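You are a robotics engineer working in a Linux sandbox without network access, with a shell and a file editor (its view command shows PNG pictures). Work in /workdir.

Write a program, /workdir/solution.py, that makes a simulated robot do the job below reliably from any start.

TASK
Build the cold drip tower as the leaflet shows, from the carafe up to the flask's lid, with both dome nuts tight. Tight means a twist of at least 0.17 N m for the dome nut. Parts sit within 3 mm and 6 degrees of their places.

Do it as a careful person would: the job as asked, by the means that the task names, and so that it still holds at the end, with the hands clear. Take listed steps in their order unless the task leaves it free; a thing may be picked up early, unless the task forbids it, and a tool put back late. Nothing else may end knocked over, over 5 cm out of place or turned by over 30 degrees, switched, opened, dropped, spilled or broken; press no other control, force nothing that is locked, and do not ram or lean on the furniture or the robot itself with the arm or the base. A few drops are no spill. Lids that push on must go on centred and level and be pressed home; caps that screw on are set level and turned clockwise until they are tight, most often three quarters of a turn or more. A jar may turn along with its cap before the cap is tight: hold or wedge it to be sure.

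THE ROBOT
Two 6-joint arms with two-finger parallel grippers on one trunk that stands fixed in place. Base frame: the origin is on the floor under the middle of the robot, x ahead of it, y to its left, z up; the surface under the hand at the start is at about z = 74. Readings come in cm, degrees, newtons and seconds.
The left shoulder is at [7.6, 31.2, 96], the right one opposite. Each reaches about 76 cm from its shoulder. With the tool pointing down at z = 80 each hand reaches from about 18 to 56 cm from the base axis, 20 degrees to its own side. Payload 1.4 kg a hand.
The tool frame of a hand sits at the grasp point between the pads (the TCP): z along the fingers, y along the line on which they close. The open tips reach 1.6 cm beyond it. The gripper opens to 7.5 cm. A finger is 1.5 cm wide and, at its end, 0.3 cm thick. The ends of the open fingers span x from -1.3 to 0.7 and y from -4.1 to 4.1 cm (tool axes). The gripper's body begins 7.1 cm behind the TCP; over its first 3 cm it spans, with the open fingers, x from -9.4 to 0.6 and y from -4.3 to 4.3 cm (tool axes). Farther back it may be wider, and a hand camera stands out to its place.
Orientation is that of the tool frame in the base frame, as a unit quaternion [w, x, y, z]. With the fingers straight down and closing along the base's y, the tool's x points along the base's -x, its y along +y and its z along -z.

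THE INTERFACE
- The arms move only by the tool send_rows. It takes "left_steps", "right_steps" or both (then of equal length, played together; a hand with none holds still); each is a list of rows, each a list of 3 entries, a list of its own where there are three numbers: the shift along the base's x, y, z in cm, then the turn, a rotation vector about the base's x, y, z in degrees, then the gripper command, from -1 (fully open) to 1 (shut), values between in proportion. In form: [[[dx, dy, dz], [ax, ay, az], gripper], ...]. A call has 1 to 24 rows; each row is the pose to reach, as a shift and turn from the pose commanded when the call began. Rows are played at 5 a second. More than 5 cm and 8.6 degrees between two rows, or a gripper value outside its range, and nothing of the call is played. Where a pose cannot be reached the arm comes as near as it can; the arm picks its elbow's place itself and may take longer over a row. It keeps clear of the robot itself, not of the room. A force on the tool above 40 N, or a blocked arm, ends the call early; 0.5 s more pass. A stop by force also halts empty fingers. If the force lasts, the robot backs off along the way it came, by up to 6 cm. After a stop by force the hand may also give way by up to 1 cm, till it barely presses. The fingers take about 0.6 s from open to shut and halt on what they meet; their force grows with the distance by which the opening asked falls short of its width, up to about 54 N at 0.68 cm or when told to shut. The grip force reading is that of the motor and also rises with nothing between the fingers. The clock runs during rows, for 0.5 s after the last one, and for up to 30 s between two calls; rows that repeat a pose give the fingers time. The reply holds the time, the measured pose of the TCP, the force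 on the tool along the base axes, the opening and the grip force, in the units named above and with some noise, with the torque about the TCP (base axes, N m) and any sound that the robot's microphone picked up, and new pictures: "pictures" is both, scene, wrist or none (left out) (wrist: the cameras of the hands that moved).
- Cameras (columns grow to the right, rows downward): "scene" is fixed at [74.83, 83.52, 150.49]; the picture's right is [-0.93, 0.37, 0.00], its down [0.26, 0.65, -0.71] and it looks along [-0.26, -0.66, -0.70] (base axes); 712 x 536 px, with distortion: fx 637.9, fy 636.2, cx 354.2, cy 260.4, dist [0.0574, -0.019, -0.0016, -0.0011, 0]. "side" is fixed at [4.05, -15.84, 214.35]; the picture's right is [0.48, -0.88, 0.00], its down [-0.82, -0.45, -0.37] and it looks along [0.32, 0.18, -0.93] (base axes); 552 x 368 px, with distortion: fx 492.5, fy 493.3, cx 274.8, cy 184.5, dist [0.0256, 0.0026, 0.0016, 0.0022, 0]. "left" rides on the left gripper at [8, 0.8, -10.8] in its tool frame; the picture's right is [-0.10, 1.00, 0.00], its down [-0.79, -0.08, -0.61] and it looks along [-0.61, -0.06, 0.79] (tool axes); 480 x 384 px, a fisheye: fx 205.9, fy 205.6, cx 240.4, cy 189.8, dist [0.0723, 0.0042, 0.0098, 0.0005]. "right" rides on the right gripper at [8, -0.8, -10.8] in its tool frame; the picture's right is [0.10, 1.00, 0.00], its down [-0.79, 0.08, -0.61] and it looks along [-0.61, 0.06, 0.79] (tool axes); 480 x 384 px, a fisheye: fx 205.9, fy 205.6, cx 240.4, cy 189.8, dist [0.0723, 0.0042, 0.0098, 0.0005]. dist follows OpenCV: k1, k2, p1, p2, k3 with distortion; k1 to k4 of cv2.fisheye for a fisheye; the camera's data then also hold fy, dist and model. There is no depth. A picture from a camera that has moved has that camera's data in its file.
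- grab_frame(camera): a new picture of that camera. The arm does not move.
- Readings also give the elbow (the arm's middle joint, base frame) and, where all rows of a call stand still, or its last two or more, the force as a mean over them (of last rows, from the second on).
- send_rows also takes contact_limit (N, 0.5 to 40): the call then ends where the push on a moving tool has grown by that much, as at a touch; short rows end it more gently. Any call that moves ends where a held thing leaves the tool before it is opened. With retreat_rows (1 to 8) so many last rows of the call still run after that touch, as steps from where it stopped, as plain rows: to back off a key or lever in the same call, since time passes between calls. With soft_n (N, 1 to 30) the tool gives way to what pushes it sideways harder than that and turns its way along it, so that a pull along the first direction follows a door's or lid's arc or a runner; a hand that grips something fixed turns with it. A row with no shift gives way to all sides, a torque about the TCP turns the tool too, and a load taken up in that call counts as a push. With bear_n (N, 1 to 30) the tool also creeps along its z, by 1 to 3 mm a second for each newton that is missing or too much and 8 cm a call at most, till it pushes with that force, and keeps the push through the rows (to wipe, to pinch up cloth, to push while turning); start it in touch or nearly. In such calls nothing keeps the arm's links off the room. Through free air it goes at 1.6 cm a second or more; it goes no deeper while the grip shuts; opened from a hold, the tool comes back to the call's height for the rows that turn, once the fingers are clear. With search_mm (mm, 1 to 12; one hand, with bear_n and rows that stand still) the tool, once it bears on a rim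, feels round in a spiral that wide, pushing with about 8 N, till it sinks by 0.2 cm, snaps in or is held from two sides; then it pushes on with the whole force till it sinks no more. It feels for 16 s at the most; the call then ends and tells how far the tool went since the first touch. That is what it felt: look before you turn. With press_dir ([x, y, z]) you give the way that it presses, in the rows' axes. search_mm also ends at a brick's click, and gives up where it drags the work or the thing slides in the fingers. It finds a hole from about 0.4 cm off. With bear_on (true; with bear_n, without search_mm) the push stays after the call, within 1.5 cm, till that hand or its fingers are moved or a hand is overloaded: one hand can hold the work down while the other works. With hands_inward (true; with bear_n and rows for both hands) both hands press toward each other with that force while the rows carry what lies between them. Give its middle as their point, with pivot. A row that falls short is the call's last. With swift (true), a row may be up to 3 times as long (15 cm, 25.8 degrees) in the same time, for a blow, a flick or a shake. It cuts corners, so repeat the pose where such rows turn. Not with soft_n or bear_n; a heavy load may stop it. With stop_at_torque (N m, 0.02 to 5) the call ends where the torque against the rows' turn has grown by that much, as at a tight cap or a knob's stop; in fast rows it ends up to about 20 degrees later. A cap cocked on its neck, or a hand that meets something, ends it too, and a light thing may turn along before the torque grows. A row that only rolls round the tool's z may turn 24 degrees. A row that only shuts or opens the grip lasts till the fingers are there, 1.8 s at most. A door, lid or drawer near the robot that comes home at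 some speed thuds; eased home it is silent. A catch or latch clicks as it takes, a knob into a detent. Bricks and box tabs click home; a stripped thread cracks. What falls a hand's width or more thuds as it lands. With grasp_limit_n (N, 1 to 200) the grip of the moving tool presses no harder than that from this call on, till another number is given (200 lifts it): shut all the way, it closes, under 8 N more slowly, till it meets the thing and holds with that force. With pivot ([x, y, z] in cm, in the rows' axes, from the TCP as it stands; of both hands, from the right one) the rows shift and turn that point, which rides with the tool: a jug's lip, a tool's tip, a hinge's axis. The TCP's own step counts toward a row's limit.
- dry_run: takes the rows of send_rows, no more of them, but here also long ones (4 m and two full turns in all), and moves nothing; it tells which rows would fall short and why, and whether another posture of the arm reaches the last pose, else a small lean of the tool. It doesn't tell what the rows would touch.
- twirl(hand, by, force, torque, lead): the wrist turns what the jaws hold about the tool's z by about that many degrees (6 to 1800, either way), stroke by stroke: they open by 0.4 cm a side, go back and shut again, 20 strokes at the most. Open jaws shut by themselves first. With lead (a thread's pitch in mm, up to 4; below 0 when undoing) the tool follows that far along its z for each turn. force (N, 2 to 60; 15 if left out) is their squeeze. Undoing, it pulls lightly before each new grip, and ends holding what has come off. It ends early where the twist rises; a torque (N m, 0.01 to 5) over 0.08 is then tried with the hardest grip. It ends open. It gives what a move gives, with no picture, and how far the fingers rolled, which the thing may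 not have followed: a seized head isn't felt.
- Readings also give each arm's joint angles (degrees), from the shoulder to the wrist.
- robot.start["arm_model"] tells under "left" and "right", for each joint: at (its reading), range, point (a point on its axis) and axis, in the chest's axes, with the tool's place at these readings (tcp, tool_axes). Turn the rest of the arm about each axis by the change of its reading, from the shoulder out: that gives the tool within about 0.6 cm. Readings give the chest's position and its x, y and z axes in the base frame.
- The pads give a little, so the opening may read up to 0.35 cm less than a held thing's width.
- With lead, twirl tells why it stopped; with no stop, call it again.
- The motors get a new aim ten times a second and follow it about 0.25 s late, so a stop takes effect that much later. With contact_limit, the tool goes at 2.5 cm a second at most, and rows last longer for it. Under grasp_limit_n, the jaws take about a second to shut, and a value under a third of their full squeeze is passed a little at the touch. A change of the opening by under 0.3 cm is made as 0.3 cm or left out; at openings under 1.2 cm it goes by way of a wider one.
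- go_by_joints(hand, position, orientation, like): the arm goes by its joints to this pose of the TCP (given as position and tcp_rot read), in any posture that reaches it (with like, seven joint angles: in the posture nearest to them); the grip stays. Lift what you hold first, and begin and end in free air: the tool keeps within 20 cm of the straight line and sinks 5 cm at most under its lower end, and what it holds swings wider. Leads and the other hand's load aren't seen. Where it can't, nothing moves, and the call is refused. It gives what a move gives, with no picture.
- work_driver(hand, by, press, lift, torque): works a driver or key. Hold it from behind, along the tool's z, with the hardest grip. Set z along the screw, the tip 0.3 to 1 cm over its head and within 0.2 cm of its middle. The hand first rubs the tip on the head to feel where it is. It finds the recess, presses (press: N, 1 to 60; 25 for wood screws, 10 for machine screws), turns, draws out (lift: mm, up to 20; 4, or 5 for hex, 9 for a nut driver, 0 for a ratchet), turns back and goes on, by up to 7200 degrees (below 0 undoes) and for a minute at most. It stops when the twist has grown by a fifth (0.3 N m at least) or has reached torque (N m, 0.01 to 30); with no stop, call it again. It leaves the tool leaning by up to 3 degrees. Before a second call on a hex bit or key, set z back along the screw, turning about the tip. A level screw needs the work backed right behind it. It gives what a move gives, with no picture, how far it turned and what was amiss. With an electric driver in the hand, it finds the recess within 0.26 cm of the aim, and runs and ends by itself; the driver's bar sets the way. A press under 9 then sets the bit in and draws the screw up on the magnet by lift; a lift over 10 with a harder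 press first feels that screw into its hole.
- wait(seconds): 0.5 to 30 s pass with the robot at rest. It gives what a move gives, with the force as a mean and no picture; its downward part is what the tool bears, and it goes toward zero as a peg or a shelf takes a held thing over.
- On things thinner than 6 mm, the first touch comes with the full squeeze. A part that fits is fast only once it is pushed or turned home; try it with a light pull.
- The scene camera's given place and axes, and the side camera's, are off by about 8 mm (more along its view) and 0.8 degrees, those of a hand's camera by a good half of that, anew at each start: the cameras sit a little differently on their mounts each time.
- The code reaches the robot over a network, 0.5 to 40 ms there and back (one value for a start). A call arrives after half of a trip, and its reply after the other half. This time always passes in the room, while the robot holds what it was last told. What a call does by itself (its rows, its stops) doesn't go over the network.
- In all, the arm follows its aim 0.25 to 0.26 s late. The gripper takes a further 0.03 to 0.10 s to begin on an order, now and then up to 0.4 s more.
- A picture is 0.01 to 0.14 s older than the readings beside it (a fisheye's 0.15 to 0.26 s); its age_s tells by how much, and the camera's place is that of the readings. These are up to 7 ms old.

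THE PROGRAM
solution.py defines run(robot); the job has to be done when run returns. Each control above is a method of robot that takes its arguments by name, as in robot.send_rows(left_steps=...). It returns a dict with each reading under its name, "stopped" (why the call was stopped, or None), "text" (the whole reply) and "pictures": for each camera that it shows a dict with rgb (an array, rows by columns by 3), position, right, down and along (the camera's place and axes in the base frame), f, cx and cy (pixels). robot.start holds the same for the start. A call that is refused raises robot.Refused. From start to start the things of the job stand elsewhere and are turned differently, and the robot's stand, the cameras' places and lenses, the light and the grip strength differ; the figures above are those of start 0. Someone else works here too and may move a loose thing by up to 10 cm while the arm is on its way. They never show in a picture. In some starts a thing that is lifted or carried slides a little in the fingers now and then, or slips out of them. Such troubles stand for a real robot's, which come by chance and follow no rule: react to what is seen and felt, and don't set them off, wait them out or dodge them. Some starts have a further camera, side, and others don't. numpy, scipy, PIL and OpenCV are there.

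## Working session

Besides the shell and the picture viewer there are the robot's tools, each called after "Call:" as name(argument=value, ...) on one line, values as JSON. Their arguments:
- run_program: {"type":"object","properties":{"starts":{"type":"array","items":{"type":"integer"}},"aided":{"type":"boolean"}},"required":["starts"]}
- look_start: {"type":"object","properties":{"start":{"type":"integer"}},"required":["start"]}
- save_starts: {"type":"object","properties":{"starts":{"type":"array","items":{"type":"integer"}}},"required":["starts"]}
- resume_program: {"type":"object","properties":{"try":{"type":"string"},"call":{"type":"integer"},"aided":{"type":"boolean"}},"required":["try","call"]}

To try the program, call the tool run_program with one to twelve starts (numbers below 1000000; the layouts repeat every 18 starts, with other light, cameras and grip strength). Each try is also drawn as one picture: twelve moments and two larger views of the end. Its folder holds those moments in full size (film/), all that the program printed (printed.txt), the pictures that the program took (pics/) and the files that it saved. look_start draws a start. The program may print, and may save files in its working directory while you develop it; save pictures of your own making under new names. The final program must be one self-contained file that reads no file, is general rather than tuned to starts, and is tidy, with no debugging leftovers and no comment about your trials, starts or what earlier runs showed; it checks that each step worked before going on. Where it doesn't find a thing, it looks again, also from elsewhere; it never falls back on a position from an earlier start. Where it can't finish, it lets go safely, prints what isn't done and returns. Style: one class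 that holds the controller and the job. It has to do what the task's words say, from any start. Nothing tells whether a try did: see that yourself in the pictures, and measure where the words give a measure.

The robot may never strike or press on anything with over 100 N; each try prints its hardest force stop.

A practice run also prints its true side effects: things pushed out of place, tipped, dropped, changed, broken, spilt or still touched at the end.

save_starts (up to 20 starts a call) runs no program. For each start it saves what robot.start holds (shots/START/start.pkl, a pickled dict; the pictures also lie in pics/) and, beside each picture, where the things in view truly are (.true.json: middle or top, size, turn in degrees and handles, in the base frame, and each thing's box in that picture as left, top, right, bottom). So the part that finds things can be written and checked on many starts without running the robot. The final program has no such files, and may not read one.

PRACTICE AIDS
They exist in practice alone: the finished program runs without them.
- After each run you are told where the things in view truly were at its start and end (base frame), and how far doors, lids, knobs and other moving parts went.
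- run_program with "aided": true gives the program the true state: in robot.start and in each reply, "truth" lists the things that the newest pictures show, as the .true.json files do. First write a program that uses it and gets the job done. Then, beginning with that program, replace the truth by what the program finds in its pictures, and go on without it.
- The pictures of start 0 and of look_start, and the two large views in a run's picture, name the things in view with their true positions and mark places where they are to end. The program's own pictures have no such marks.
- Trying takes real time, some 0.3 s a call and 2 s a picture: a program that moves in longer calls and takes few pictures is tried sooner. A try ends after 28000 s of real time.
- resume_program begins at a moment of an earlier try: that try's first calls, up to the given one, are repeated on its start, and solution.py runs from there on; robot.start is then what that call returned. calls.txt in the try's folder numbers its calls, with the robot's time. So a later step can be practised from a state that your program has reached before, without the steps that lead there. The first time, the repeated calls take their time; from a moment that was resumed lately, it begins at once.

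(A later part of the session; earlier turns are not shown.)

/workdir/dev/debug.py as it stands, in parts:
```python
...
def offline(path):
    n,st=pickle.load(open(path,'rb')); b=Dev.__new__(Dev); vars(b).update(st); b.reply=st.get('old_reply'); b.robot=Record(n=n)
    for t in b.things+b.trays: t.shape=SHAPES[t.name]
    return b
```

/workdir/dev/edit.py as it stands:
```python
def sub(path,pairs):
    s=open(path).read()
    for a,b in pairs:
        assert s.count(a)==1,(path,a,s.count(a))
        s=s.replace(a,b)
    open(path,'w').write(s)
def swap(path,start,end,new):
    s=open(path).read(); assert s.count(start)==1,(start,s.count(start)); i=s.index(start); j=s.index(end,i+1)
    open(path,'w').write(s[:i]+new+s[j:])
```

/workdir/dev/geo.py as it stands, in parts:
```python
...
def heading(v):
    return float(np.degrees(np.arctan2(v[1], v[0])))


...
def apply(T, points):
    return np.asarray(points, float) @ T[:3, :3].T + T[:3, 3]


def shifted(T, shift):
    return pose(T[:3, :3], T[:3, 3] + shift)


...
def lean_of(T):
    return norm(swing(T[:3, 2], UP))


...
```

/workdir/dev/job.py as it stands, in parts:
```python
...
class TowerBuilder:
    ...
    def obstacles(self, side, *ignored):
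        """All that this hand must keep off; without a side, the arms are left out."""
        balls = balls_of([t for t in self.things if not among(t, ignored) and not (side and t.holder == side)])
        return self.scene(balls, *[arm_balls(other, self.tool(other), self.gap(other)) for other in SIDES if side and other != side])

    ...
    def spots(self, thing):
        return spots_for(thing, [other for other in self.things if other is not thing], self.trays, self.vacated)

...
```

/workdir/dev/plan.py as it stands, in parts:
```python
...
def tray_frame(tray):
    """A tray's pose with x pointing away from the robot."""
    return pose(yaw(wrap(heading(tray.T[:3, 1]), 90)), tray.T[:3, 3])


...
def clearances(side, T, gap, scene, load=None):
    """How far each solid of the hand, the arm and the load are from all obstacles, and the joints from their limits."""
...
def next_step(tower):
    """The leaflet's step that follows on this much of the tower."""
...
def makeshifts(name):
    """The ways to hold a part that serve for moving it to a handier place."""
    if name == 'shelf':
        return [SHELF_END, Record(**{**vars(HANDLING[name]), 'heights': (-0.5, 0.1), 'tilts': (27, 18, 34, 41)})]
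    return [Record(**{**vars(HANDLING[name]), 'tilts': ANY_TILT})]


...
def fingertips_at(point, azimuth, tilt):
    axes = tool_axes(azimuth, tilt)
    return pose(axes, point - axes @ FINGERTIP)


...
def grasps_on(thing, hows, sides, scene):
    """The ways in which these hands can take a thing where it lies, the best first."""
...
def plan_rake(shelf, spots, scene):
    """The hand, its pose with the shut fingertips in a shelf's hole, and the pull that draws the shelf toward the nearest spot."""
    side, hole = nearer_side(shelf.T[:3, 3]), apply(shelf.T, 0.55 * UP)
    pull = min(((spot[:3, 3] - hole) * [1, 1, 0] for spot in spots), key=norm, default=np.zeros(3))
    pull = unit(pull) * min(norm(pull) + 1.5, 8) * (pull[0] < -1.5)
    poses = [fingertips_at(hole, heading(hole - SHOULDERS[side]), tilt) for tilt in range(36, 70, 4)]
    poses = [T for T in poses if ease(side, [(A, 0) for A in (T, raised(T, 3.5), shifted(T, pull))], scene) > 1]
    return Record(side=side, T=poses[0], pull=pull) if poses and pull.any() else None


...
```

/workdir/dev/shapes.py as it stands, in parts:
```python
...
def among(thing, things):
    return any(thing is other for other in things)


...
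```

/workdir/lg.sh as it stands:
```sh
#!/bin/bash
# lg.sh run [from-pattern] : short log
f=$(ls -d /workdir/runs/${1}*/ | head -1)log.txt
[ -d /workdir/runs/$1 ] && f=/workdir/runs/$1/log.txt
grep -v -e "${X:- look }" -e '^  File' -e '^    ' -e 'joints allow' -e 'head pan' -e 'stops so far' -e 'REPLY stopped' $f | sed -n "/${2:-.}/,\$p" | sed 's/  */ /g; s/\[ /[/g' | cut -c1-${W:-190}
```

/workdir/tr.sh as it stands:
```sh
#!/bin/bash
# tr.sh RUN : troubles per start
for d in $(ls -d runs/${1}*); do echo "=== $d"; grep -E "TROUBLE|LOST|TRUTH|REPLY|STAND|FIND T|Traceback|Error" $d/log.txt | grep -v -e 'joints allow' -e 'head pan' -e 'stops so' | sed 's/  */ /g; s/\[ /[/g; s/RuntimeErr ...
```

```bash
cd /workdir/dev; cat > q7.py <<'E'
from debug import *
for p in ('050_start31/state_8',):
    b=offline(f'/workdir/runs/{p}.pkl'); step=next_step(b.tower)
    sh=[t for t in b.things if t.name=='shelf' and not among(t,b.tower)][0]; scene=b.obstacles(None,sh)
    print(b.tower[0].T[:3,3],heading(b.tower[0].T[:3,0]),sh.T, tray_frame(b.trays[1])[:3,3],heading(tray_frame(b.trays[1])[:3,0]))
    hole=apply(sh.T,.55*UP)
    for side in SIDES:
        for tilt in range(44,74,4):
            T=fingertips_at(hole,heading(hole-SHOULDERS[side]),tilt); print(side,tilt,*clearances(side,T,0,scene))
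    for o in grasps_on(sh,makeshifts('shelf'),SIDES,scene)[:6]:
        T=sh.T@o.grasp; print(o.how is SHELF_END,o.side,round(180-lean_of(T)),round(o.picking,2),*clearances(o.side,T,o.how.opened,scene))
E
python3 q7.py
```

```text
[44.59  8.81 74.04] 88.83920031144119 [[ 0.43 -0.9   0.05 70.42]
 [ 0.89  0.44  0.1  -3.  ]
 [-0.11  0.    0.99 74.99]
 [ 0.    0.    0.    1.  ]] [ 54.32 -17.33  74.  ] -3.533229625652069
left 44 [-9. -9. -9. -9. -9. -9. -9. -9. -9. -9. -9. -9. -9.] -90.0
left 48 [-9. -9. -9. -9. -9. -9. -9. -9. -9. -9. -9. -9. -9.] -90.0
left 52 [-9. -9. -9. -9. -9. -9. -9. -9. -9. -9. -9. -9. -9.] -90.0
left 56 [-9. -9. -9. -9. -9. -9. -9. -9. -9. -9. -9. -9. -9.] -90.0
left 60 [ 1.13  1.13  2.31  2.16  2.72  3.39  2.99  3.69  5.62  0.73 -1.07 -3.51  9.  ] 3.4071946315515333
left 64 [ 1.13  1.13  2.23  2.15  2.51  3.39  2.71  3.32  5.36 -0.25 -2.03 -3.31  9.  ] 6.558596340215736
left 68 [ 1.13  1.13  2.14  2.15  2.32  3.39  2.42  2.94  5.04 -1.21 -2.98 -3.5   9.  ] 9.227157075507215
left 72 [ 1.13  1.13  1.98  1.98  2.15  2.99  2.11  2.54  4.64 -2.17 -3.91 -3.55  9.  ] 11.379228849713535
right 44 [-9. -9. -9. -9. -9. -9. -9. -9. -9. -9. -9. -9. -9.] -90.0
right 48 [-9. -9. -9. -9. -9. -9. -9. -9. -9. -9. -9. -9. -9.] -90.0
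right 52 [1.13 1.13 1.68 1.68 3.2  3.2  3.58 3.8  5.9  2.38 0.88 8.39 9.  ] 7.154619200836613
right 56 [ 1.13  1.13  1.61  1.61  2.99  2.99  3.32  3.44  5.54  1.71 -0.1   7.62  9.  ] 11.017215632477168
right 60 [ 1.13  1.13  1.54  1.54  2.76  2.76  3.05  3.1   5.17  0.73 -1.07  7.06  9.  ] 14.501309854117636
right 64 [ 1.11  1.13  1.46  1.46  2.51  2.51  2.76  2.94  4.9  -0.25 -2.03  6.73  9.  ] 17.55276548106246
right 68 [ 1.07  1.13  1.37  1.37  2.25  2.25  2.46  2.72  4.6  -1.21 -2.98  6.45  9.  ] 20.12410392176576
right 72 [ 1.02  1.13  1.27  1.27  2.03  2.03  2.14  2.41  4.32 -2.17 -3.91  5.31  9.  ] 22.173122342050895
True right 51 0.12 [0.9  1.53 2.14 2.9  3.38 2.96 3.19 4.15 6.25 1.44 0.15 9.   9.  ] 6.383682618160471
True right 51 0.38 [1.04 1.83 2.32 3.09 3.53 3.16 3.44 4.4  6.5  1.6  0.39 9.   9.  ] 6.306040011055174
```

```bash
cd /workdir/dev; python3 - <<'E'
from edit import *
sub('plan.py',[("for tilt in range(36, 70, 4)]","for tilt in range(36, 60, 2)]"),("shifted(T, pull))], scene) > 1]","shifted(T, pull))], scene) > 0.8]")])
E
cat > q7.py <<'E'
from debug import *
for p in ('050_start43/state_8','050_start31/state_8','047_start13/state_8'):
    b=offline(f'/workdir/runs/{p}.pkl'); step=next_step(b.tower); t0=time.time()
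    for sh in [t for t in b.things if t.name=='shelf' and not among(t,b.tower)]:
        r=plan_rake(sh,b.spots(sh),b.obstacles(None,sh)); print('  ',sh.T[:3,3],round(lean_of(sh.T)),r and (r.side,r.pull,round(180-lean_of(r.T))))
E
python3 q7.py
```

```text
   [ 69.84 -19.34  75.24] 9 ('right', array([-5.85, -5.35, -0.  ]), 42)
   [70.42 -3.   74.99] 7 ('right', array([-2.95, -7.44,  0.  ]), 50)
   [70.46 -2.91 75.  ] 6 ('right', array([-2.85, -7.47, -0.  ]), 52)
```

Call:
run_program(starts=[38,42,47,50,61,52,53,49,39,44,45,41], aided=true)

```text
start 38: the program ran to its end; ended at 961 s after 732 calls; force stops 0; side effects: none; picture: runs/051_start38/film.png
truly, at the start (base frame, cm): drip tower base middle [38.2, 8.0, 87.8], turned -140.0 degrees; small carafe middle [43.7, 45.0, 78.7], turned -95.0 degrees; drip collar middle [34.2, 45.8, 75.5], turned -95.0 degrees; tower shelf middle [48.9, -17.4, 76.1], turned -111.0 degrees; tower shelf middle [35.4, -20.6, 76.2], turned 82.0 degrees; spacer tube middle [29.6, -13.8, 79.6], turned -94.0 degrees; spacer tube middle [28.3, -33.8, 79.6], turned -94.0 degrees; grounds beaker middle [42.9, 36.5, 78.0], turned -95.0 degrees; stem filter middle [32.3, 39.0, 76.7], turned 59.0 degrees; spreader dish middle [32.8, 28.8, 75.2], turned -95.0 degrees; drip valve middle [27.5, -23.7, 76.4], turned -94.0 degrees; flask seal middle [24.4, 42.6, 75.5], turned -95.0 degrees; water flask middle [42.2, 28.0, 79.1], turned -95.0 degrees; flask lid middle [23.6, 33.6, 75.9], turned -95.0 degrees; dome nut middle [23.8, -16.0, 75.6], turned 86.0 degrees; dome nut middle [22.8, -30.9, 75.6], turned 86.0 degrees
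truly, at the end (base frame, cm): drip tower base middle [38.2, 3.3, 87.8], turned -176.0 degrees; small carafe middle [38.2, 3.2, 79.9], turned -167.0 degrees; drip collar middle [38.2, 3.1, 84.4], turned -155.0 degrees; tower shelf middle [38.1, 3.3, 88.1], turned 4.0 degrees; tower shelf middle [38.2, 3.3, 99.8], turned -176.0 degrees; spacer tube middle [30.4, 2.7, 93.9], turned -168.0 degrees; spacer tube middle [46.0, 3.9, 93.9], turned 10.0 degrees; grounds beaker middle [38.1, 3.2, 91.1], turned -135.0 degrees; stem filter middle [38.1, 3.1, 91.4], turned -33.0 degrees; spreader dish middle [38.1, 3.1, 94.9], turned -150.0 degrees; drip valve middle [28.3, -23.1, 76.4], turned -92.0 degrees; flask seal middle [24.4, 42.6, 75.5], turned -95.0 degrees; water flask middle [42.2, 28.0, 79.1], turned -95.0 degrees; flask lid middle [23.6, 33.6, 75.9], turned -95.0 degrees; dome nut middle [45.9, 3.8, 101.6], turned 129.0 degrees; dome nut middle [25.3, -8.0, 75.2], turned 111.0 degrees
Stopped: no hand can take the nut to its place. Not done: nut, valve, seal, flask, lid
parts 10 wall 2089 cpu 165

start 42: the program ran to its end; ended at 1144 s after 840 calls; force stops 0; side effects: none; picture: runs/051_start42/film.png
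truly, at the start (base frame, cm): drip tower base middle [50.1, 11.4, 87.8], turned -142.0 degrees; small carafe middle [57.6, 49.7, 78.7], turned -88.0 degrees; drip collar middle [48.1, 49.3, 75.5], turned -88.0 degrees; tower shelf middle [64.1, -21.1, 76.1], turned -98.0 degrees; tower shelf middle [52.2, -18.9, 76.2], turned -98.0 degrees; spacer tube middle [46.4, -8.0, 79.6], turned -98.0 degrees; spacer tube middle [43.6, -27.8, 79.6], turned -98.0 degrees; grounds beaker middle [57.9, 41.2, 78.0], turned -88.0 degrees; stem filter middle [46.8, 41.0, 76.7], turned 152.0 degrees; spreader dish middle [48.8, 32.3, 75.2], turned -88.0 degrees; drip valve middle [43.5, -17.7, 76.4], turned -98.0 degrees; flask seal middle [38.8, 44.9, 75.5], turned -88.0 degrees; water flask middle [58.3, 32.7, 79.1], turned -88.0 degrees; flask lid middle [39.1, 35.9, 75.9], turned -88.0 degrees; dome nut middle [40.4, -9.7, 75.6], turned 82.0 degrees; dome nut middle [38.3, -24.5, 75.6], turned 82.0 degrees
truly, at the end (base frame, cm): drip tower base middle [39.3, 10.5, 87.8], turned -95.0 degrees; small carafe middle [39.4, 10.6, 79.9], turned -88.0 degrees; drip collar middle [39.5, 10.6, 84.4], turned -99.0 degrees; tower shelf middle [39.3, 10.5, 99.8], turned -95.0 degrees; tower shelf middle [39.4, 10.5, 88.1], turned -95.0 degrees; spacer tube middle [40.0, 18.3, 93.9], turned -128.0 degrees; spacer tube middle [38.7, 2.8, 93.9], turned -66.0 degrees; grounds beaker middle [39.5, 10.5, 91.1], turned -62.0 degrees; stem filter middle [39.5, 10.4, 91.4], turned 100.0 degrees; spreader dish middle [39.5, 10.5, 94.9], turned -120.0 degrees; drip valve middle [39.3, 10.5, 100.2], turned -81.0 degrees; flask seal middle [39.2, 10.5, 101.9], turned -145.0 degrees; water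 flask middle [39.2, 10.5, 105.9], turned -117.0 degrees; flask lid middle [39.1, 10.5, 111.5], turned -133.0 degrees; dome nut middle [40.0, 18.3, 101.6], turned 30.0 degrees; dome nut middle [38.6, 2.8, 101.6], turned 93.0 degrees
The tower is built.
parts 15 wall 2624 cpu 150

start 47: the program ran to its end; ended at 1366 s after 990 calls; force stops 0; side effects: none; picture: runs/051_start47/film.png
truly, at the start (base frame, cm): drip tower base middle [49.3, 2.1, 87.8], turned 13.0 degrees; small carafe middle [58.5, 41.9, 78.7], turned -89.0 degrees; drip collar middle [47.4, 41.0, 75.5], turned -45.0 degrees; tower shelf middle [50.5, -13.9, 75.4], turned 176.0 degrees; tower shelf middle [51.7, -29.9, 76.2], turned -96.0 degrees; spacer tube middle [45.5, -19.2, 79.6], turned -96.0 degrees; spacer tube middle [43.5, -39.1, 79.6], turned -96.0 degrees; grounds beaker middle [58.7, 33.4, 78.0], turned -89.0 degrees; stem filter middle [49.2, 33.2, 76.7], turned -89.0 degrees; spreader dish middle [49.4, 24.7, 75.2], turned -89.0 degrees; drip valve middle [43.0, -29.0, 76.4], turned -96.0 degrees; flask seal middle [39.6, 37.5, 75.5], turned -89.0 degrees; water flask middle [58.9, 24.9, 79.1], turned -89.0 degrees; flask lid middle [39.8, 28.5, 75.9], turned -89.0 degrees; dome nut middle [39.6, -21.1, 75.6], turned 84.0 degrees; dome nut middle [38.1, -36.1, 75.6], turned 84.0 degrees
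truly, at the end (base frame, cm): drip tower base middle [44.8, 4.7, 87.8], turned -1.0 degrees; small carafe middle [44.8, 4.8, 79.9], turned -162.0 degrees; drip collar middle [44.7, 4.8, 84.4], turned -139.0 degrees; tower shelf middle [44.8, 4.8, 99.8], turned -1.0 degrees; tower shelf middle [44.8, 4.7, 88.1], turned -1.0 degrees; spacer tube middle [52.6, 4.6, 93.9], turned -67.0 degrees; spacer tube middle [37.0, 4.9, 93.9], turned -27.0 degrees; grounds beaker middle [44.9, 4.7, 91.1], turned -145.0 degrees; stem filter middle [44.9, 4.6, 91.4], turned -140.0 degrees; spreader dish middle [44.9, 4.6, 94.9], turned 176.0 degrees; drip valve middle [44.9, 4.7, 100.2], turned -47.0 degrees; flask seal middle [44.8, 4.7, 101.9], turned -139.0 degrees; water flask middle [44.9, 4.7, 105.9], turned -118.0 degrees; flask lid middle [45.0, 4.7, 111.5], turned -119.0 degrees; dome nut middle [52.6, 4.6, 101.6], turned 83.0 degrees; dome nut middle [37.0, 4.9, 101.6], turned 117.0 degrees
The tower is built.
parts 15 wall 3268 cpu 231

start 50: the program ran to its end; ended at 433 s after 184 calls; force stops 0; side effects: none; picture: runs/051_start50/film.png
truly, at the start (base frame, cm): drip tower base middle [35.1, 12.2, 87.8], turned 151.0 degrees; small carafe middle [43.0, 52.1, 78.7], turned -87.0 degrees; drip collar middle [35.5, 51.0, 75.5], turned 103.0 degrees; tower shelf middle [37.5, -3.6, 75.4], turned 0.0 degrees; tower shelf middle [36.5, -18.8, 76.2], turned -90.0 degrees; spacer tube middle [29.3, -8.8, 79.6], turned -90.0 degrees; spacer tube middle [29.3, -28.8, 79.6], turned -90.0 degrees; grounds beaker middle [43.3, 43.6, 78.0], turned -87.0 degrees; stem filter middle [33.9, 43.1, 76.7], turned -87.0 degrees; spreader dish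 middle [34.2, 34.7, 75.2], turned -87.0 degrees; drip valve middle [27.8, -18.8, 76.4], turned -90.0 degrees; flask seal middle [24.2, 47.2, 75.5], turned -87.0 degrees; water flask middle [43.7, 35.1, 79.1], turned -87.0 degrees; flask lid middle [24.6, 38.2, 75.9], turned -87.0 degrees; dome nut middle [23.6, -11.3, 75.6], turned 90.0 degrees; dome nut middle [23.6, -26.3, 75.6], turned 90.0 degrees
truly, at the end (base frame, cm): drip tower base middle [35.1, 12.2, 87.8], turned 151.0 degrees; small carafe middle [37.5, 41.1, 77.3], turned -14.0 degrees; drip collar middle [35.5, 51.0, 75.5], turned 103.0 degrees; tower shelf middle [37.5, -3.6, 75.4], turned 0.0 degrees; tower shelf middle [36.5, -18.8, 76.2], turned -90.0 degrees; spacer tube middle [29.3, -8.8, 79.6], turned -90.0 degrees; spacer tube middle [29.3, -28.8, 79.6], turned -90.0 degrees; grounds beaker middle [43.4, 43.5, 78.0], turned -91.0 degrees; stem filter middle [33.8, 43.2, 76.7], turned -88.0 degrees; spreader dish middle [35.3, 32.1, 75.7], turned -36.0 degrees; drip valve middle [27.8, -18.8, 76.4], turned -90.0 degrees; flask seal middle [24.2, 47.2, 75.5], turned -87.0 degrees; water flask middle [43.7, 35.1, 79.1], turned -89.0 degrees; flask lid middle [24.6, 38.2, 75.9], turned -87.0 degrees; dome nut middle [23.6, -11.3, 75.6], turned 90.0 degrees; dome nut middle [23.6, -26.3, 75.6], turned 90.0 degrees
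Stopped: cannot find: carafe. Not done: carafe, collar, shelf, beaker, filter, dish, spacer, spacer, shelf, nut, nut, valve, seal, flask, lid
parts 0 wall 738 cpu 188

start 61: the program ran to its end; ended at 482 s after 400 calls; force stops 0; side effects: none; picture: runs/051_start61/film.png
truly, at the start (base frame, cm): drip tower base middle [62.3, 8.3, 87.8], turned 147.0 degrees; small carafe middle [63.8, 44.7, 78.7], turned -90.0 degrees; drip collar middle [54.3, 44.7, 75.5], turned -90.0 degrees; tower shelf middle [69.4, -19.1, 75.9], turned -92.0 degrees; tower shelf middle [56.1, -23.0, 76.2], turned -92.0 degrees; spacer tube middle [49.3, -12.7, 79.6], turned -92.0 degrees; spacer tube middle [48.5, -32.7, 79.6], turned -92.0 degrees; grounds beaker middle [63.8, 36.2, 78.0], turned -90.0 degrees; stem filter middle [52.7, 38.4, 76.7], turned -84.0 degrees; spreader dish middle [54.3, 27.7, 75.2], turned -90.0 degrees; drip valve middle [47.4, -22.6, 76.4], turned -92.0 degrees; flask seal middle [44.8, 40.7, 75.5], turned -90.0 degrees; water flask middle [63.8, 27.7, 79.1], turned -90.0 degrees; flask lid middle [44.8, 31.7, 75.9], turned -90.0 degrees; dome nut middle [43.5, -15.0, 75.6], turned 88.0 degrees; dome nut middle [42.9, -30.0, 75.6], turned 88.0 degrees
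truly, at the end (base frame, cm): drip tower base middle [42.3, 2.8, 87.8], turned 89.0 degrees; small carafe middle [42.3, 2.7, 79.9], turned -83.0 degrees; drip collar middle [42.2, 2.8, 84.4], turned -62.0 degrees; tower shelf middle [69.4, -19.1, 75.9], turned -93.0 degrees; tower shelf middle [42.3, 2.7, 88.1], turned -91.0 degrees; spacer tube middle [42.2, -4.9, 93.9], turned -72.0 degrees; spacer tube middle [42.4, 10.6, 93.9], turned -39.0 degrees; grounds beaker middle [42.4, 2.8, 91.1], turned -70.0 degrees; stem filter middle [42.5, 2.7, 91.4], turned -115.0 degrees; spreader dish middle [42.5, 2.8, 94.9], turned -88.0 degrees; drip valve middle [47.4, -22.6, 76.4], turned -92.0 degrees; flask seal middle [44.8, 40.7, 75.5], turned -90.0 degrees; water flask middle [63.8, 27.7, 79.1], turned -90.0 degrees; flask lid middle [44.8, 31.7, 75.9], turned -90.0 degrees; dome nut middle [43.5, -15.0, 75.6], turned 88.0 degrees; dome nut middle [42.9, -30.0, 75.6], turned 88.0 degrees
Stopped: no hand can take the shelf to its place. Not done: shelf, nut, nut, valve, seal, flask, lid
parts 8 wall 965 cpu 91

start 52: the program ran to its end; ended at 1028 s after 727 calls; force stops 0; side effects: tower nut1 is still touched; picture: runs/051_start52/film.png
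truly, at the start (base frame, cm): drip tower base middle [39.9, 7.9, 87.8], turned 133.0 degrees; small carafe middle [42.9, 48.2, 78.7], turned 108.0 degrees; drip collar middle [33.4, 46.6, 75.5], turned -87.0 degrees; tower shelf middle [47.1, -17.1, 76.1], turned 85.0 degrees; tower shelf middle [38.1, -26.4, 76.0], turned 87.0 degrees; spacer tube middle [28.2, -14.0, 79.6], turned -92.0 degrees; spacer tube middle [27.6, -34.0, 79.6], turned -92.0 degrees; grounds beaker middle [43.3, 38.6, 78.0], turned -87.0 degrees; stem filter middle [33.8, 38.1, 76.7], turned -87.0 degrees; spreader dish middle [34.2, 29.7, 75.2], turned -87.0 degrees; drip valve middle [26.4, -24.0, 76.4], turned -92.0 degrees; flask seal middle [24.1, 42.2, 75.5], turned -87.0 degrees; water flask middle [43.7, 30.1, 79.1], turned -87.0 degrees; flask lid middle [24.6, 33.2, 75.9], turned -87.0 degrees; dome nut middle [22.4, -16.4, 75.6], turned 88.0 degrees; dome nut middle [22.0, -31.4, 75.6], turned 88.0 degrees
truly, at the end (base frame, cm): drip tower base middle [40.0, 8.0, 87.8], turned 135.0 degrees; small carafe middle [40.0, 8.0, 79.9], turned 156.0 degrees; drip collar middle [40.0, 8.1, 84.4], turned -33.0 degrees; tower shelf middle [40.0, 8.1, 99.8], turned 135.0 degrees; tower shelf middle [40.1, 8.1, 88.1], turned 135.0 degrees; spacer tube middle [34.5, 13.5, 93.9], turned -117.0 degrees; spacer tube middle [45.6, 2.5, 93.9], turned 17.0 degrees; grounds beaker middle [40.2, 8.1, 91.1], turned -15.0 degrees; stem filter middle [40.1, 8.1, 91.4], turned -85.0 degrees; spreader dish middle [40.2, 8.1, 94.9], turned -150.0 degrees; drip valve middle [23.7, -17.7, 76.3], turned 84.0 degrees; flask seal middle [24.1, 42.2, 75.5], turned -87.0 degrees; water flask middle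 [43.7, 30.1, 79.1], turned -87.0 degrees; flask lid middle [24.6, 33.2, 75.9], turned -87.0 degrees; dome nut middle [45.5, 2.5, 101.6], turned -146.0 degrees; dome nut middle [33.8, 13.8, 103.0], turned 172.0 degrees
Stopped: there is no place to put the nut down. Not done: nut, valve, seal, flask, lid
The left hand stays where it is: there is no place to put the nut down
parts 10 wall 2369 cpu 169

start 53: the program ran to its end; ended at 1073 s after 778 calls; force stops 0; side effects: none; picture: runs/051_start53/film.png
truly, at the start (base frame, cm): drip tower base middle [58.4, -4.0, 87.8], turned 32.0 degrees; small carafe middle [61.9, 34.7, 78.7], turned -89.0 degrees; drip collar middle [54.7, 33.3, 75.5], turned 15.0 degrees; tower shelf middle [65.7, -32.2, 76.2], turned -111.0 degrees; tower shelf middle [55.0, -33.2, 76.2], turned -93.0 degrees; spacer tube middle [48.3, -22.9, 79.6], turned -93.0 degrees; spacer tube middle [47.4, -42.9, 79.6], turned -93.0 degrees; grounds beaker middle [62.1, 26.2, 78.0], turned -89.0 degrees; stem filter middle [52.6, 26.0, 76.7], turned -89.0 degrees; spreader dish middle [52.7, 17.5, 75.2], turned -89.0 degrees; drip valve middle [46.4, -32.8, 76.4], turned -93.0 degrees; flask seal middle [43.0, 30.4, 75.5], turned -89.0 degrees; water flask middle [62.2, 17.7, 79.1], turned -89.0 degrees; flask lid middle [43.1, 21.4, 75.9], turned -89.0 degrees; dome nut middle [42.5, -25.2, 75.6], turned 87.0 degrees; dome nut middle [41.8, -40.2, 75.6], turned 87.0 degrees
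truly, at the end (base frame, cm): drip tower base middle [44.2, -1.7, 87.8], turned 85.0 degrees; small carafe middle [44.2, -1.7, 79.9], turned -86.0 degrees; drip collar middle [44.3, -1.7, 84.4], turned 12.0 degrees; tower shelf middle [44.2, -1.7, 99.8], turned -95.0 degrees; tower shelf middle [44.3, -1.7, 88.1], turned -95.0 degrees; spacer tube middle [43.5, -9.4, 93.9], turned -78.0 degrees; spacer tube middle [44.9, 6.1, 93.9], turned -32.0 degrees; grounds beaker middle [44.4, -1.7, 91.1], turned -79.0 degrees; stem filter middle [44.5, -1.7, 91.4], turned -111.0 degrees; spreader dish middle [44.4, -1.7, 94.9], turned -97.0 degrees; drip valve middle [44.2, -1.7, 100.2], turned -55.0 degrees; flask seal middle [44.2, -1.7, 102.0], turned -133.0 degrees; water flask middle [44.1, -1.7, 106.0], turned -116.0 degrees; flask lid middle [44.1, -1.7, 111.6], turned -100.0 degrees; dome nut middle [44.9, 6.0, 101.6], turned 70.0 degrees; dome nut middle [43.5, -9.5, 101.6], turned 98.0 degrees
The tower is built.
parts 15 wall 2434 cpu 132

start 49: the program ran to its end; ended at 657 s after 475 calls; force stops 0; side effects: none; picture: runs/051_start49/film.png
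truly, at the start (base frame, cm): drip tower base middle [50.9, 12.1, 87.8], turned 92.0 degrees; small carafe middle [61.8, 49.7, 78.7], turned -91.0 degrees; drip collar middle [52.3, 49.9, 75.5], turned -91.0 degrees; tower shelf middle [70.3, -3.1, 75.7], turned 64.0 degrees; tower shelf middle [56.2, -22.4, 76.1], turned -109.0 degrees; spacer tube middle [49.1, -7.3, 79.6], turned -93.0 degrees; spacer tube middle [48.2, -27.3, 79.6], turned -93.0 degrees; grounds beaker middle [61.6, 41.2, 78.0], turned -91.0 degrees; stem filter middle [52.1, 41.4, 76.7], turned -91.0 degrees; spreader dish middle [51.9, 32.9, 75.2], turned -91.0 degrees; drip valve middle [47.1, -17.2, 76.4], turned -93.0 degrees; flask seal middle [42.7, 46.1, 75.5], turned -91.0 degrees; water flask middle [61.4, 32.7, 79.1], turned -91.0 degrees; flask lid middle [42.5, 37.1, 75.9], turned -91.0 degrees; dome nut middle [43.3, -9.6, 75.6], turned 87.0 degrees; dome nut middle [42.6, -24.5, 75.6], turned 87.0 degrees
truly, at the end (base frame, cm): drip tower base middle [44.7, 8.9, 87.8], turned 91.0 degrees; small carafe middle [44.6, 8.9, 79.9], turned -77.0 degrees; drip collar middle [44.7, 8.9, 84.4], turned -97.0 degrees; tower shelf middle [65.2, -16.1, 75.9], turned 79.0 degrees; tower shelf middle [44.7, 9.0, 88.1], turned -89.0 degrees; spacer tube middle [44.6, 16.7, 93.9], turned -167.0 degrees; spacer tube middle [44.9, 1.1, 93.9], turned -61.0 degrees; grounds beaker middle [44.7, 9.0, 91.1], turned -60.0 degrees; stem filter middle [44.6, 9.0, 91.4], turned -120.0 degrees; spreader dish middle [44.7, 9.1, 94.9], turned -109.0 degrees; drip valve middle [46.1, -17.8, 76.4], turned -100.0 degrees; flask seal middle [42.7, 46.1, 75.5], turned -91.0 degrees; water flask middle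 [61.4, 32.7, 79.1], turned -91.0 degrees; flask lid middle [42.5, 37.1, 75.9], turned -91.0 degrees; dome nut middle [43.5, -10.5, 75.6], turned 82.0 degrees; dome nut middle [41.4, -25.3, 75.6], turned 82.0 degrees
Stopped: no hand can take the shelf to its place. Not done: shelf, nut, nut, valve, seal, flask, lid
parts 8 wall 1279 cpu 147

start 39: the program ran to its end; ended at 1176 s after 873 calls; force stops 0; side effects: none; picture: runs/051_start39/film.png
truly, at the start (base frame, cm): drip tower base middle [62.8, 3.7, 87.8], turned 0.0 degrees; small carafe middle [62.7, 40.1, 78.7], turned -89.0 degrees; drip collar middle [53.2, 39.8, 75.5], turned -89.0 degrees; tower shelf middle [67.8, -36.5, 76.0], turned 93.0 degrees; tower shelf middle [55.2, -29.1, 76.2], turned -90.0 degrees; spacer tube middle [48.0, -19.1, 79.6], turned -90.0 degrees; spacer tube middle [48.0, -39.1, 79.6], turned -90.0 degrees; grounds beaker middle [62.9, 31.6, 78.0], turned -89.0 degrees; stem filter middle [54.1, 30.1, 76.7], turned 95.0 degrees; spreader dish middle [53.6, 22.8, 75.2], turned -89.0 degrees; drip valve middle [46.5, -29.1, 76.4], turned -90.0 degrees; flask seal middle [43.8, 35.6, 75.5], turned -89.0 degrees; water flask middle [63.1, 23.1, 79.1], turned -89.0 degrees; flask lid middle [44.0, 26.6, 75.9], turned -89.0 degrees; dome nut middle [42.3, -21.6, 75.6], turned 90.0 degrees; dome nut middle [42.3, -36.6, 75.6], turned 90.0 degrees
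truly, at the end (base frame, cm): drip tower base middle [40.5, 1.8, 87.8], turned 87.0 degrees; small carafe middle [40.4, 1.8, 79.9], turned -89.0 degrees; drip collar middle [40.4, 1.9, 84.4], turned -104.0 degrees; tower shelf middle [40.5, 1.9, 99.8], turned 87.0 degrees; tower shelf middle [40.5, 1.8, 88.1], turned -94.0 degrees; spacer tube middle [40.9, 9.7, 93.9], turned -58.0 degrees; spacer tube middle [40.0, -5.9, 93.9], turned -39.0 degrees; grounds beaker middle [40.6, 1.8, 91.1], turned -75.0 degrees; stem filter middle [40.6, 1.8, 91.4], turned 62.0 degrees; spreader dish middle [40.5, 1.8, 94.9], turned -120.0 degrees; drip valve middle [40.5, 1.8, 100.2], turned -56.0 degrees; flask seal middle [40.5, 1.8, 102.0], turned -137.0 degrees; water flask middle [40.5, 1.8, 106.0], turned -120.0 degrees; flask lid middle [40.4, 1.9, 111.6], turned -121.0 degrees; dome nut middle [40.9, 9.6, 101.6], turned 64.0 degrees; dome nut middle [40.0, -5.9, 101.6], turned 140.0 degrees
The tower is built.
parts 15 wall 2775 cpu 173

start 44: the program ran to its end; ended at 1139 s after 840 calls; force stops 0; side effects: none; picture: runs/051_start44/film.png
truly, at the start (base frame, cm): drip tower base middle [46.7, 6.1, 87.8], turned -109.0 degrees; small carafe middle [47.5, 45.4, 78.7], turned -94.0 degrees; drip collar middle [38.0, 46.1, 75.5], turned -94.0 degrees; tower shelf middle [54.0, -27.9, 75.8], turned 74.0 degrees; tower shelf middle [40.7, -23.4, 76.2], turned -96.0 degrees; spacer tube middle [34.6, -12.7, 79.6], turned -96.0 degrees; spacer tube middle [32.4, -32.5, 79.6], turned -96.0 degrees; grounds beaker middle [46.8, 36.9, 78.0], turned -94.0 degrees; stem filter middle [38.9, 36.8, 76.7], turned 12.0 degrees; spreader dish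 middle [36.7, 29.2, 75.2], turned -94.0 degrees; drip valve middle [32.0, -22.4, 76.4], turned -96.0 degrees; flask seal middle [28.2, 42.9, 75.5], turned -94.0 degrees; water flask middle [46.2, 28.5, 79.1], turned -94.0 degrees; flask lid middle [27.6, 33.9, 75.9], turned -94.0 degrees; dome nut middle [28.7, -14.5, 75.6], turned 84.0 degrees; dome nut middle [27.0, -29.4, 75.6], turned 84.0 degrees
truly, at the end (base frame, cm): drip tower base middle [40.5, 4.8, 87.8], turned -99.0 degrees; small carafe middle [40.5, 4.8, 79.9], turned -89.0 degrees; drip collar middle [40.6, 4.9, 84.4], turned -109.0 degrees; tower shelf middle [40.5, 4.7, 99.8], turned 81.0 degrees; tower shelf middle [40.6, 4.8, 88.1], turned -99.0 degrees; spacer tube middle [39.3, -3.0, 93.9], turned -107.0 degrees; spacer tube middle [41.7, 12.4, 93.9], turned 15.0 degrees; grounds beaker middle [40.6, 4.9, 91.1], turned -74.0 degrees; stem filter middle [40.7, 5.0, 91.4], turned -27.0 degrees; spreader dish middle [40.6, 4.9, 94.9], turned -109.0 degrees; drip valve middle [40.5, 4.6, 100.2], turned -117.0 degrees; flask seal middle [40.5, 4.7, 102.0], turned 130.0 degrees; water flask middle [40.4, 4.8, 106.0], turned -136.0 degrees; flask lid middle [40.3, 4.9, 111.6], turned 133.0 degrees; dome nut middle [41.7, 12.5, 101.6], turned 101.0 degrees; dome nut middle [39.3, -2.9, 101.6], turned 1.0 degrees
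The tower is built.
parts 15 wall 2658 cpu 158

start 45: the program ran to its end; ended at 1253 s after 869 calls; force stops 0; side effects: none; picture: runs/051_start45/film.png
truly, at the start (base frame, cm): drip tower base middle [38.5, 12.9, 87.8], turned -113.0 degrees; small carafe middle [47.4, 52.1, 78.7], turned -90.0 degrees; drip collar middle [40.0, 51.4, 75.5], turned -88.0 degrees; tower shelf middle [52.3, -17.4, 76.1], turned 102.0 degrees; tower shelf middle [40.6, -19.8, 76.2], turned -96.0 degrees; spacer tube middle [34.5, -9.1, 79.6], turned -96.0 degrees; spacer tube middle [32.4, -29.0, 79.6], turned -96.0 degrees; grounds beaker middle [47.4, 43.6, 78.0], turned -90.0 degrees; stem filter middle [37.9, 43.6, 76.7], turned -90.0 degrees; spreader dish middle [38.0, 35.1, 75.2], turned -90.0 degrees; drip valve middle [32.0, -18.9, 76.4], turned -96.0 degrees; flask seal middle [28.4, 48.0, 75.5], turned -90.0 degrees; water flask middle [47.5, 35.1, 79.1], turned -90.0 degrees; flask lid middle [28.5, 39.0, 75.9], turned -90.0 degrees; dome nut middle [28.6, -11.0, 75.6], turned 84.0 degrees; dome nut middle [27.0, -25.9, 75.6], turned 84.0 degrees
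truly, at the end (base frame, cm): drip tower base middle [37.9, 5.8, 87.8], turned -174.0 degrees; small carafe middle [37.9, 5.8, 79.9], turned -170.0 degrees; drip collar middle [37.9, 5.7, 84.4], turned -147.0 degrees; tower shelf middle [37.8, 5.8, 99.8], turned -174.0 degrees; tower shelf middle [37.9, 5.9, 88.1], turned 6.0 degrees; spacer tube middle [45.6, 6.6, 93.9], turned -107.0 degrees; spacer tube middle [30.2, 5.0, 93.9], turned 6.0 degrees; grounds beaker middle [38.0, 5.8, 91.1], turned -123.0 degrees; stem filter middle [37.9, 5.8, 91.4], turned -175.0 degrees; spreader dish middle [38.0, 5.8, 94.9], turned 118.0 degrees; drip valve middle [28.6, -10.2, 76.9], turned 160.0 degrees; flask seal middle [28.4, 48.0, 75.5], turned -90.0 degrees; water flask middle [47.5, 35.1, 79.1], turned -90.0 degrees; flask lid middle [28.5, 39.0, 75.9], turned -90.0 degrees; dome nut middle [45.7, 6.6, 101.6], turned 94.0 degrees; dome nut middle [30.1, 5.0, 101.6], turned 19.0 degrees
Stopped: the valve is not where it was. Not done: valve, seal, flask, lid
parts 11 wall 2718 cpu 162

start 41: the program ran to its end; ended at 75 s after 40 calls; force stops 0; side effects: none; picture: runs/051_start41/film.png
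truly, at the start (base frame, cm): drip tower base middle [38.7, 12.9, 87.8], turned -148.0 degrees; small carafe middle [43.2, 50.1, 78.7], turned -95.0 degrees; drip collar middle [33.8, 51.0, 75.5], turned -95.0 degrees; tower shelf middle [48.0, -14.7, 76.1], turned -73.0 degrees; tower shelf middle [36.8, -18.6, 76.2], turned -87.0 degrees; spacer tube middle [29.1, -9.0, 79.6], turned -87.0 degrees; spacer tube middle [30.1, -28.9, 79.6], turned -87.0 degrees; grounds beaker middle [41.1, 42.5, 78.0], turned -24.0 degrees; stem filter middle [33.0, 42.6, 76.7], turned -95.0 degrees; spreader dish middle [32.2, 34.1, 75.2], turned -95.0 degrees; drip valve middle [28.1, -19.0, 76.4], turned -87.0 degrees; flask seal middle [23.9, 47.9, 75.5], turned -95.0 degrees; water flask middle [41.6, 33.2, 79.1], turned -95.0 degrees; flask lid middle [23.1, 39.0, 75.9], turned -95.0 degrees; dome nut middle [23.5, -11.8, 75.6], turned 93.0 degrees; dome nut middle [24.3, -26.7, 75.6], turned 93.0 degrees
truly, at the end (base frame, cm): drip tower base middle [38.7, 12.9, 87.8], turned -148.0 degrees; small carafe middle [43.2, 50.1, 78.7], turned -95.0 degrees; drip collar middle [33.8, 51.0, 75.5], turned -95.0 degrees; tower shelf middle [48.0, -14.7, 76.1], turned -73.0 degrees; tower shelf middle [36.8, -18.6, 76.2], turned -87.0 degrees; spacer tube middle [29.1, -9.0, 79.6], turned -87.0 degrees; spacer tube middle [30.1, -28.9, 79.6], turned -87.0 degrees; grounds beaker middle [41.1, 42.5, 78.0], turned -24.0 degrees; stem filter middle [33.0, 42.6, 76.7], turned -95.0 degrees; spreader dish middle [32.2, 34.1, 75.2], turned -95.0 degrees; drip valve middle [28.1, -19.0, 76.4], turned -87.0 degrees; flask seal middle [23.9, 47.9, 75.5], turned -95.0 degrees; water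 flask middle [41.6, 33.2, 79.1], turned -95.0 degrees; flask lid middle [23.1, 39.0, 75.9], turned -95.0 degrees; dome nut middle [23.5, -11.8, 75.6], turned 93.0 degrees; dome nut middle [24.3, -26.7, 75.6], turned 93.0 degrees
Stopped: cannot find: beaker. Not done: carafe, collar, shelf, beaker, filter, dish, spacer, spacer, shelf, nut, nut, valve, seal, flask, lid
parts 0 wall 165 cpu 27
```

```bash
cd /workdir; N=16 W=150 ./tr.sh 051
```

```text
=== runs/051_start38
[37 70s] FIND TOWER
[537 704s] STAND nut [29.76 -13.71 74.42] (0,)
[549 718s] TRUTH elsewhere nut [30.8, -13.3, 77.8] tilt 51 yaw 70.0
[552 724s] TROUBLE ('the nut is not where it was') pick:546 < fetch:638
[644 832s] REPLY right hand out of reach, approached as far as the arm can row 10 (row 10: joint 4 at its end (1 is at the shoulder); short by 0.2 cm 
[644 832s] TROUBLE ('right hand out of reach, approached as far as the arm can') drive:381 < follow:386 < wiggle:407 < sink:749 < seat:723
[644 832s] STAND nut [23.82 -16.07 74.46] (0,)
[673 875s] TROUBLE ('the nut has turned in the fingers') check_grip:703 < line_up:733 < seat:721
[673 875s] STAND nut [29.76 -13.71 74.42] (0,)
[724 945s] REPLY heard thud
[725 945s] TRUTH elsewhere nut [25.3, -8.0, 75.2] tilt 180 yaw 111.0
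[726 947s] TROUBLE ('the nut has come off its rod') screw:830
[729 955s] TROUBLE ('no hand can take the nut to its place') fetch:645
=== runs/051_start39
[35 63s] FIND TOWER
[537 744s] TRUTH elsewhere nut [48.9, -33.0, 75.6] tilt 0 yaw 90.0
[537 744s] TROUBLE ('the nut is not where it was') pick:546 < fetch:638
=== runs/051_start41
=== runs/051_start42
[36 65s] FIND TOWER
=== runs/051_start44
[36 62s] FIND TOWER
[374 487s] STAND shelf [49.33 -24.81 75.6 ] (0,)
=== runs/051_start45
[35 65s] FIND TOWER
[70 127s] TRUTH elsewhere filter [33.8, 48.6, 76.7] tilt 0 yaw -88.0
[236 337s] TROUBLE ('stopped in row 7 (left hand): the held thing left the tool') drive:381 < follow:386 < glide:390 < go:445 < travel:450 < bring:655
[236 337s] LOST dish [38.71 26.25 86.25] gap 2.77
[239 340s] TRUTH elsewhere dish [37.7, 31.6, 75.8] tilt 16 yaw -100.0
[603 842s] TROUBLE ('the nut does not get tight') screw:832
[743 1064s] TROUBLE ('stopped in row 6 (right hand): the held thing left the tool') drive:381 < follow:386 < glide:390 < go:445 < travel:450 < bring:6
[743 1064s] LOST valve [33.44 -14.77 88.42] gap 3.31
[746 1068s] TRUTH elsewhere valve [31.4, -12.3, 76.9] tilt 90 yaw -168.0
[768 1098s] TROUBLE ('the valve is not where it was') pick:546 < fetch:638
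[795 1142s] TROUBLE ('cannot find: valve') search:503 < find_again:909 < recover:951
[819 1177s] TROUBLE ('the valve is not where it was') pick:546 < fetch:638
[854 1226s] TROUBLE ('stopped in row 4 (right hand): the held thing left the tool') drive:381 < follow:386 < glide:390 < pick:564 < fetch:638
[854 1226s] LOST valve [30.83 -12.21 77.85] gap 2.47
[858 1231s] TRUTH elsewhere valve [28.6, -10.2, 76.9] tilt 90 yaw 160.0
[860 1235s] TROUBLE ('the valve is not where it was') pick:546 < fetch:638
=== runs/051_start47
[34 82s] FIND TOWER
[374 499s] STAND shelf [51.7 -30.42 75.54] (0,)
[467 649s] REPLY left hand out of reach, approached as far as the arm can row 1 (row 1: the arm can't take that pose from this posture; short by 0.0 c
[777 1114s] TROUBLE ('the nut does not get tight') screw:832
[792 1136s] REPLY right hand out of reach, approached as far as the arm can row 1 (row 1: the arm can't take that pose from this posture; short by 0.0
=== runs/051_start49
[33 65s] FIND TOWER
[135 213s] STAND shelf [56. -17.41 75.56] (-8,)
[150 240s] TROUBLE ('the shelf is not where it was') pick:546 < fetch:638
[166 264s] STAND shelf [56.2 -17.44 75.56] (0,)
[443 599s] TRUTH elsewhere shelf [69.7, -7.6, 75.9] tilt 9 yaw 67.0
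[460 634s] TRUTH elsewhere shelf [65.2, -16.1, 75.9] tilt 9 yaw 79.0
[460 634s] TRUTH elsewhere nut [41.4, -25.3, 75.6] tilt 0 yaw 82.0
[460 634s] TROUBLE ('no hand can take the shelf to its place') fetch:645
=== runs/051_start50
[25 79s] REPLY heard thud
[25 79s] TROUBLE ('stopped in row 21 (left hand): the held thing left the tool') drive:381 < follow:386 < glide:390 < go:445 < <genexpr>:452 < travel:
[25 79s] LOST carafe [36.98 32.51 90.52] gap 3.28
[28 82s] TRUTH elsewhere carafe [37.5, 41.1, 77.3] tilt 90 yaw -14.0
[28 82s] TRUTH elsewhere dish [35.3, 32.1, 75.7] tilt 12 yaw -36.0
[52 132s] TROUBLE ('cannot find: carafe') search:503 < find_again:909 < recover:951
[80 193s] TROUBLE ('cannot find: carafe') search:503 < recover:952
=== runs/051_start52
[559 765s] STAND nut [28.25 -14.02 74.4 ] (0,)
[564 776s] REPLY the right forearm leant on something, up to 32 N 
[564 776s] REPLY hardest press of base, trunk or arm so far 32 N
[565 776s] TRUTH elsewhere shelf [41.6, 9.6, 100.2] tilt 5 yaw 133.0
[566 779s] REPLY the right forearm leant on something, up to 31 N 
[566 779s] REPLY hardest press of base, trunk or arm so far 32 N
[571 783s] TRUTH elsewhere valve [24.0, -26.4, 76.4] tilt 0 yaw -89.0
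[571 783s] TRUTH elsewhere nut [26.2, -16.2, 75.6] tilt 0 yaw 72.0
[572 789s] REPLY hardest press of base, trunk or arm so far 32 N
[584 809s] TRUTH elsewhere valve [23.4, -24.7, 77.6] tilt 5 yaw -88.0
[585 816s] REPLY hardest press of base, trunk or arm so far 32 N
[587 821s] TROUBLE ('the nut has left the fingers') inspect:708 < seat:719
[587 821s] LOST nut [33.52 14.78 104.45] gap 0.02
[588 822s] REPLY hardest press of base, trunk or arm so far 32 N
[590 825s] TRUTH elsewhere valve [23.4, -17.5, 76.3] tilt 44 yaw 93.0
[590 825s] TRUTH elsewhere nut [24.0, -15.0, 76.0] tilt 92 yaw 85.0
=== runs/051_start53
[34 59s] FIND TOWER
=== runs/051_start61
[36 63s] FIND TOWER
[76 127s] TRUTH elsewhere filter [55.1, 33.8, 76.7] tilt 0 yaw -86.0
[384 467s] TROUBLE ('no hand can take the shelf to its place') fetch:645
```

```bash
cd /workdir; W=210 X=xxxx ./lg.sh 051_start52 'saved 10' | grep -v stroke | head -70
```

```text
[548 747s] == saved 10
[548 747s] pick nut right az 59 tilt 12 worst 0.4 [21.94 -31.42 74.39]
[551 756s] f235 look r valv:-? shel:-? base:-? cara:-? nut:0.90/1.0/67 err[-0.23 -0.06 -0.03] lean 0.1/0
[554 759s] f236 look r valv:-? base:-? shel:-? cara:-? nut:0.91/1.0/76 err[-0.25 -0.03 -0.03] lean 0.1/0
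[559 765s] f237 look r valv:-? shel:-? base:-? cara:-? nut*:0.76/0.8/64 err[-0.1 0.16 -0.52] lean 12.7/0
[559 765s] gap 2.33 grip moved [-0.4 -0.08 0.53 4.46 11.56 1.19]
[559 765s] STAND nut [28.25 -14.02 74.4 ] (0,)
[561 771s] f238 look r valv:0.91/0.7/106 shel:-? base:-? spac:-? nut*:0.89/0.9/64 err[-0.12 0.51 -0.44] lean 1.5/13
[563 772s] f239 look r valv:0.83/0.7/90 shel:-? base:-? spac:-? nut*:0.79/0.8/70 err[-0.24 0.31 -0.27] lean 33.9/12
[564 776s] REPLY the right forearm leant on something, up to 32 N 
[564 776s] REPLY hardest press of base, trunk or arm so far 32 N
[565 776s] f240 look r cara:-? valv:0.93/1.0/88 coll:-? nut*:0.87/1.0/68 err[-0.46 0.02 -0.3 ] lean 0.1/21
[565 776s] TRUTH elsewhere shelf [41.6, 9.6, 100.2] tilt 5 yaw 133.0
[566 779s] REPLY the right forearm leant on something, up to 31 N 
[566 779s] REPLY hardest press of base, trunk or arm so far 32 N
[567 779s] RELOCATE right [1.16 1.11 -0.04 0.14 -0.61 1.62]
[567 779s] f241 look r valv:0.94/1.0/108 nut*:0.88/1.0/68 err[0.6 1.2 -0.35] lean 4.5/20
[568 780s] REPLY hardest press of base, trunk or arm so far 32 N
[568 780s] let go
[569 781s] REPLY hardest press of base, trunk or arm so far 32 N
[570 783s] REPLY hardest press of base, trunk or arm so far 32 N
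[571 783s] f242 look r valv:0.16/0.4/128! nut:-? err[2.05 2.18 -0.02] lean 0.3/0
[571 783s] TRUTH elsewhere valve [24.0, -26.4, 76.4] tilt 0 yaw -89.0
[571 783s] TRUTH elsewhere nut [26.2, -16.2, 75.6] tilt 0 yaw 72.0
[571 783s] pick nut left az -67 tilt 36 worst 2.2 [28.25 -14.02 74.4 ]
[572 789s] REPLY hardest press of base, trunk or arm so far 32 N
[573 790s] REPLY hardest press of base, trunk or arm so far 32 N
[574 795s] REPLY hardest press of base, trunk or arm so far 32 N
[575 795s] f243 look l valv:0.24/0.3/52! nut:0.81/0.9/69 err[-0.19 0. 0.32] lean 2.8/0
[576 797s] REPLY hardest press of base, trunk or arm so far 32 N
[577 798s] REPLY hardest press of base, trunk or arm so far 32 N
[578 798s] f244 look l valv:0.35/0.1/74! nut:0.73/0.7/68 err[-0.18 -0.26 0.26] lean 3.5/0
[579 800s] REPLY hardest press of base, trunk or arm so far 32 N
[580 800s] REPLY hardest press of base, trunk or arm so far 32 N
[581 806s] REPLY hardest press of base, trunk or arm so far 32 N
[582 807s] REPLY hardest press of base, trunk or arm so far 32 N
[583 809s] REPLY hardest press of base, trunk or arm so far 32 N
[584 809s] f245 look l valv:0.16/0.0/55! nut*:0.62/0.7/72 err[-0.19 -0.32 0.5 ] lean 13.4/5
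[584 809s] TRUTH elsewhere valve [23.4, -24.7, 77.6] tilt 5 yaw -88.0
[584 809s] gap 3.0 grip moved [-0.15 0.37 -0.12 -0.82 -19.31 0.24]
[584 809s] seat nut
[585 816s] REPLY hardest press of base, trunk or arm so far 32 N
[586 817s] REPLY hardest press of base, trunk or arm so far 32 N
[587 821s] REPLY hardest press of base, trunk or arm so far 32 N
[587 821s] miss [1.12 -1.16 -4.05 -0.87 -0.53 0. ] true [10.8 -11.19 -0.01] 0 F [-1.1, 0.0, -0.9] lag [0.56 -0.26 0.26] gap 0.02
[587 821s] TROUBLE RuntimeError('the nut has left the fingers') inspect:708 < seat:719 < add_part:870 < persist:959
[587 821s] == saved t1
[587 821s] LOST nut [33.52 14.78 104.45] gap 0.02
[588 822s] REPLY hardest press of base, trunk or arm so far 32 N
[588 822s] FIND AGAIN valve [26.06 -24.05 74.41]
[589 825s] REPLY hardest press of base, trunk or arm so far 32 N
[590 825s] f246 look r shel:-? shel:-? base:0.63/0.6/42 spac:-? 
[590 825s] TRUTH elsewhere valve [23.4, -17.5, 76.3] tilt 44 yaw 93.0
[590 825s] TRUTH elsewhere nut [24.0, -15.0, 76.0] tilt 92 yaw 85.0
[590 825s] f247 find r ['valve'] valv:0.84/0.9/53 valve err[-0.83 -1.35 0.09] lean 0.1/44
[590 825s] FIND AGAIN nut [33.52 14.78 74.4 ]
[591 828s] REPLY hardest press of base, trunk or arm so far 32 N
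[592 828s] f247 look l shel:0.86/0.8/19 spac:0.90/1.0/67 shel:0.92/0.8/84 base:0.77/0.7/81 
[592 828s] f248 find l ['nut'] 
[593 830s] REPLY hardest press of base, trunk or arm so far 32 N
[594 830s] f248 look l shel:0.95/0.6/14 spac:0.88/1.0/67 shel:0.85/0.8/88 base:0.78/0.7/84 
[594 830s] f249 find l ['nut'] 
[595 833s] REPLY hardest press of base, trunk or arm so far 32 N
[596 833s] f249 look l shel:0.98/0.9/40 spac:0.94/0.9/53 shel:0.86/0.7/51 base:0.81/0.7/84 
[596 833s] f250 find l ['nut'] 
[597 836s] REPLY hardest press of base, trunk or arm so far 32 N
[598 836s] f250 look r shel:0.89/0.8/86 shel:0.75/0.8/43 base:0.68/0.5/108 valv:0.62/1.0/58 
[598 836s] f251 find r ['valve', 'nut'] valv:0.64/1.0/58 nut:0.85/0.7/34 valve err[-0.71 -1.25 0.09] lean 0.0/44 | nut err[0.12 0.13 -0.41] lean 0.0/92
[598 836s] FIND AGAIN valve [22.69 -18.75 74.39]
[599 840s] REPLY hardest press of base, trunk or arm so far 32 N
```

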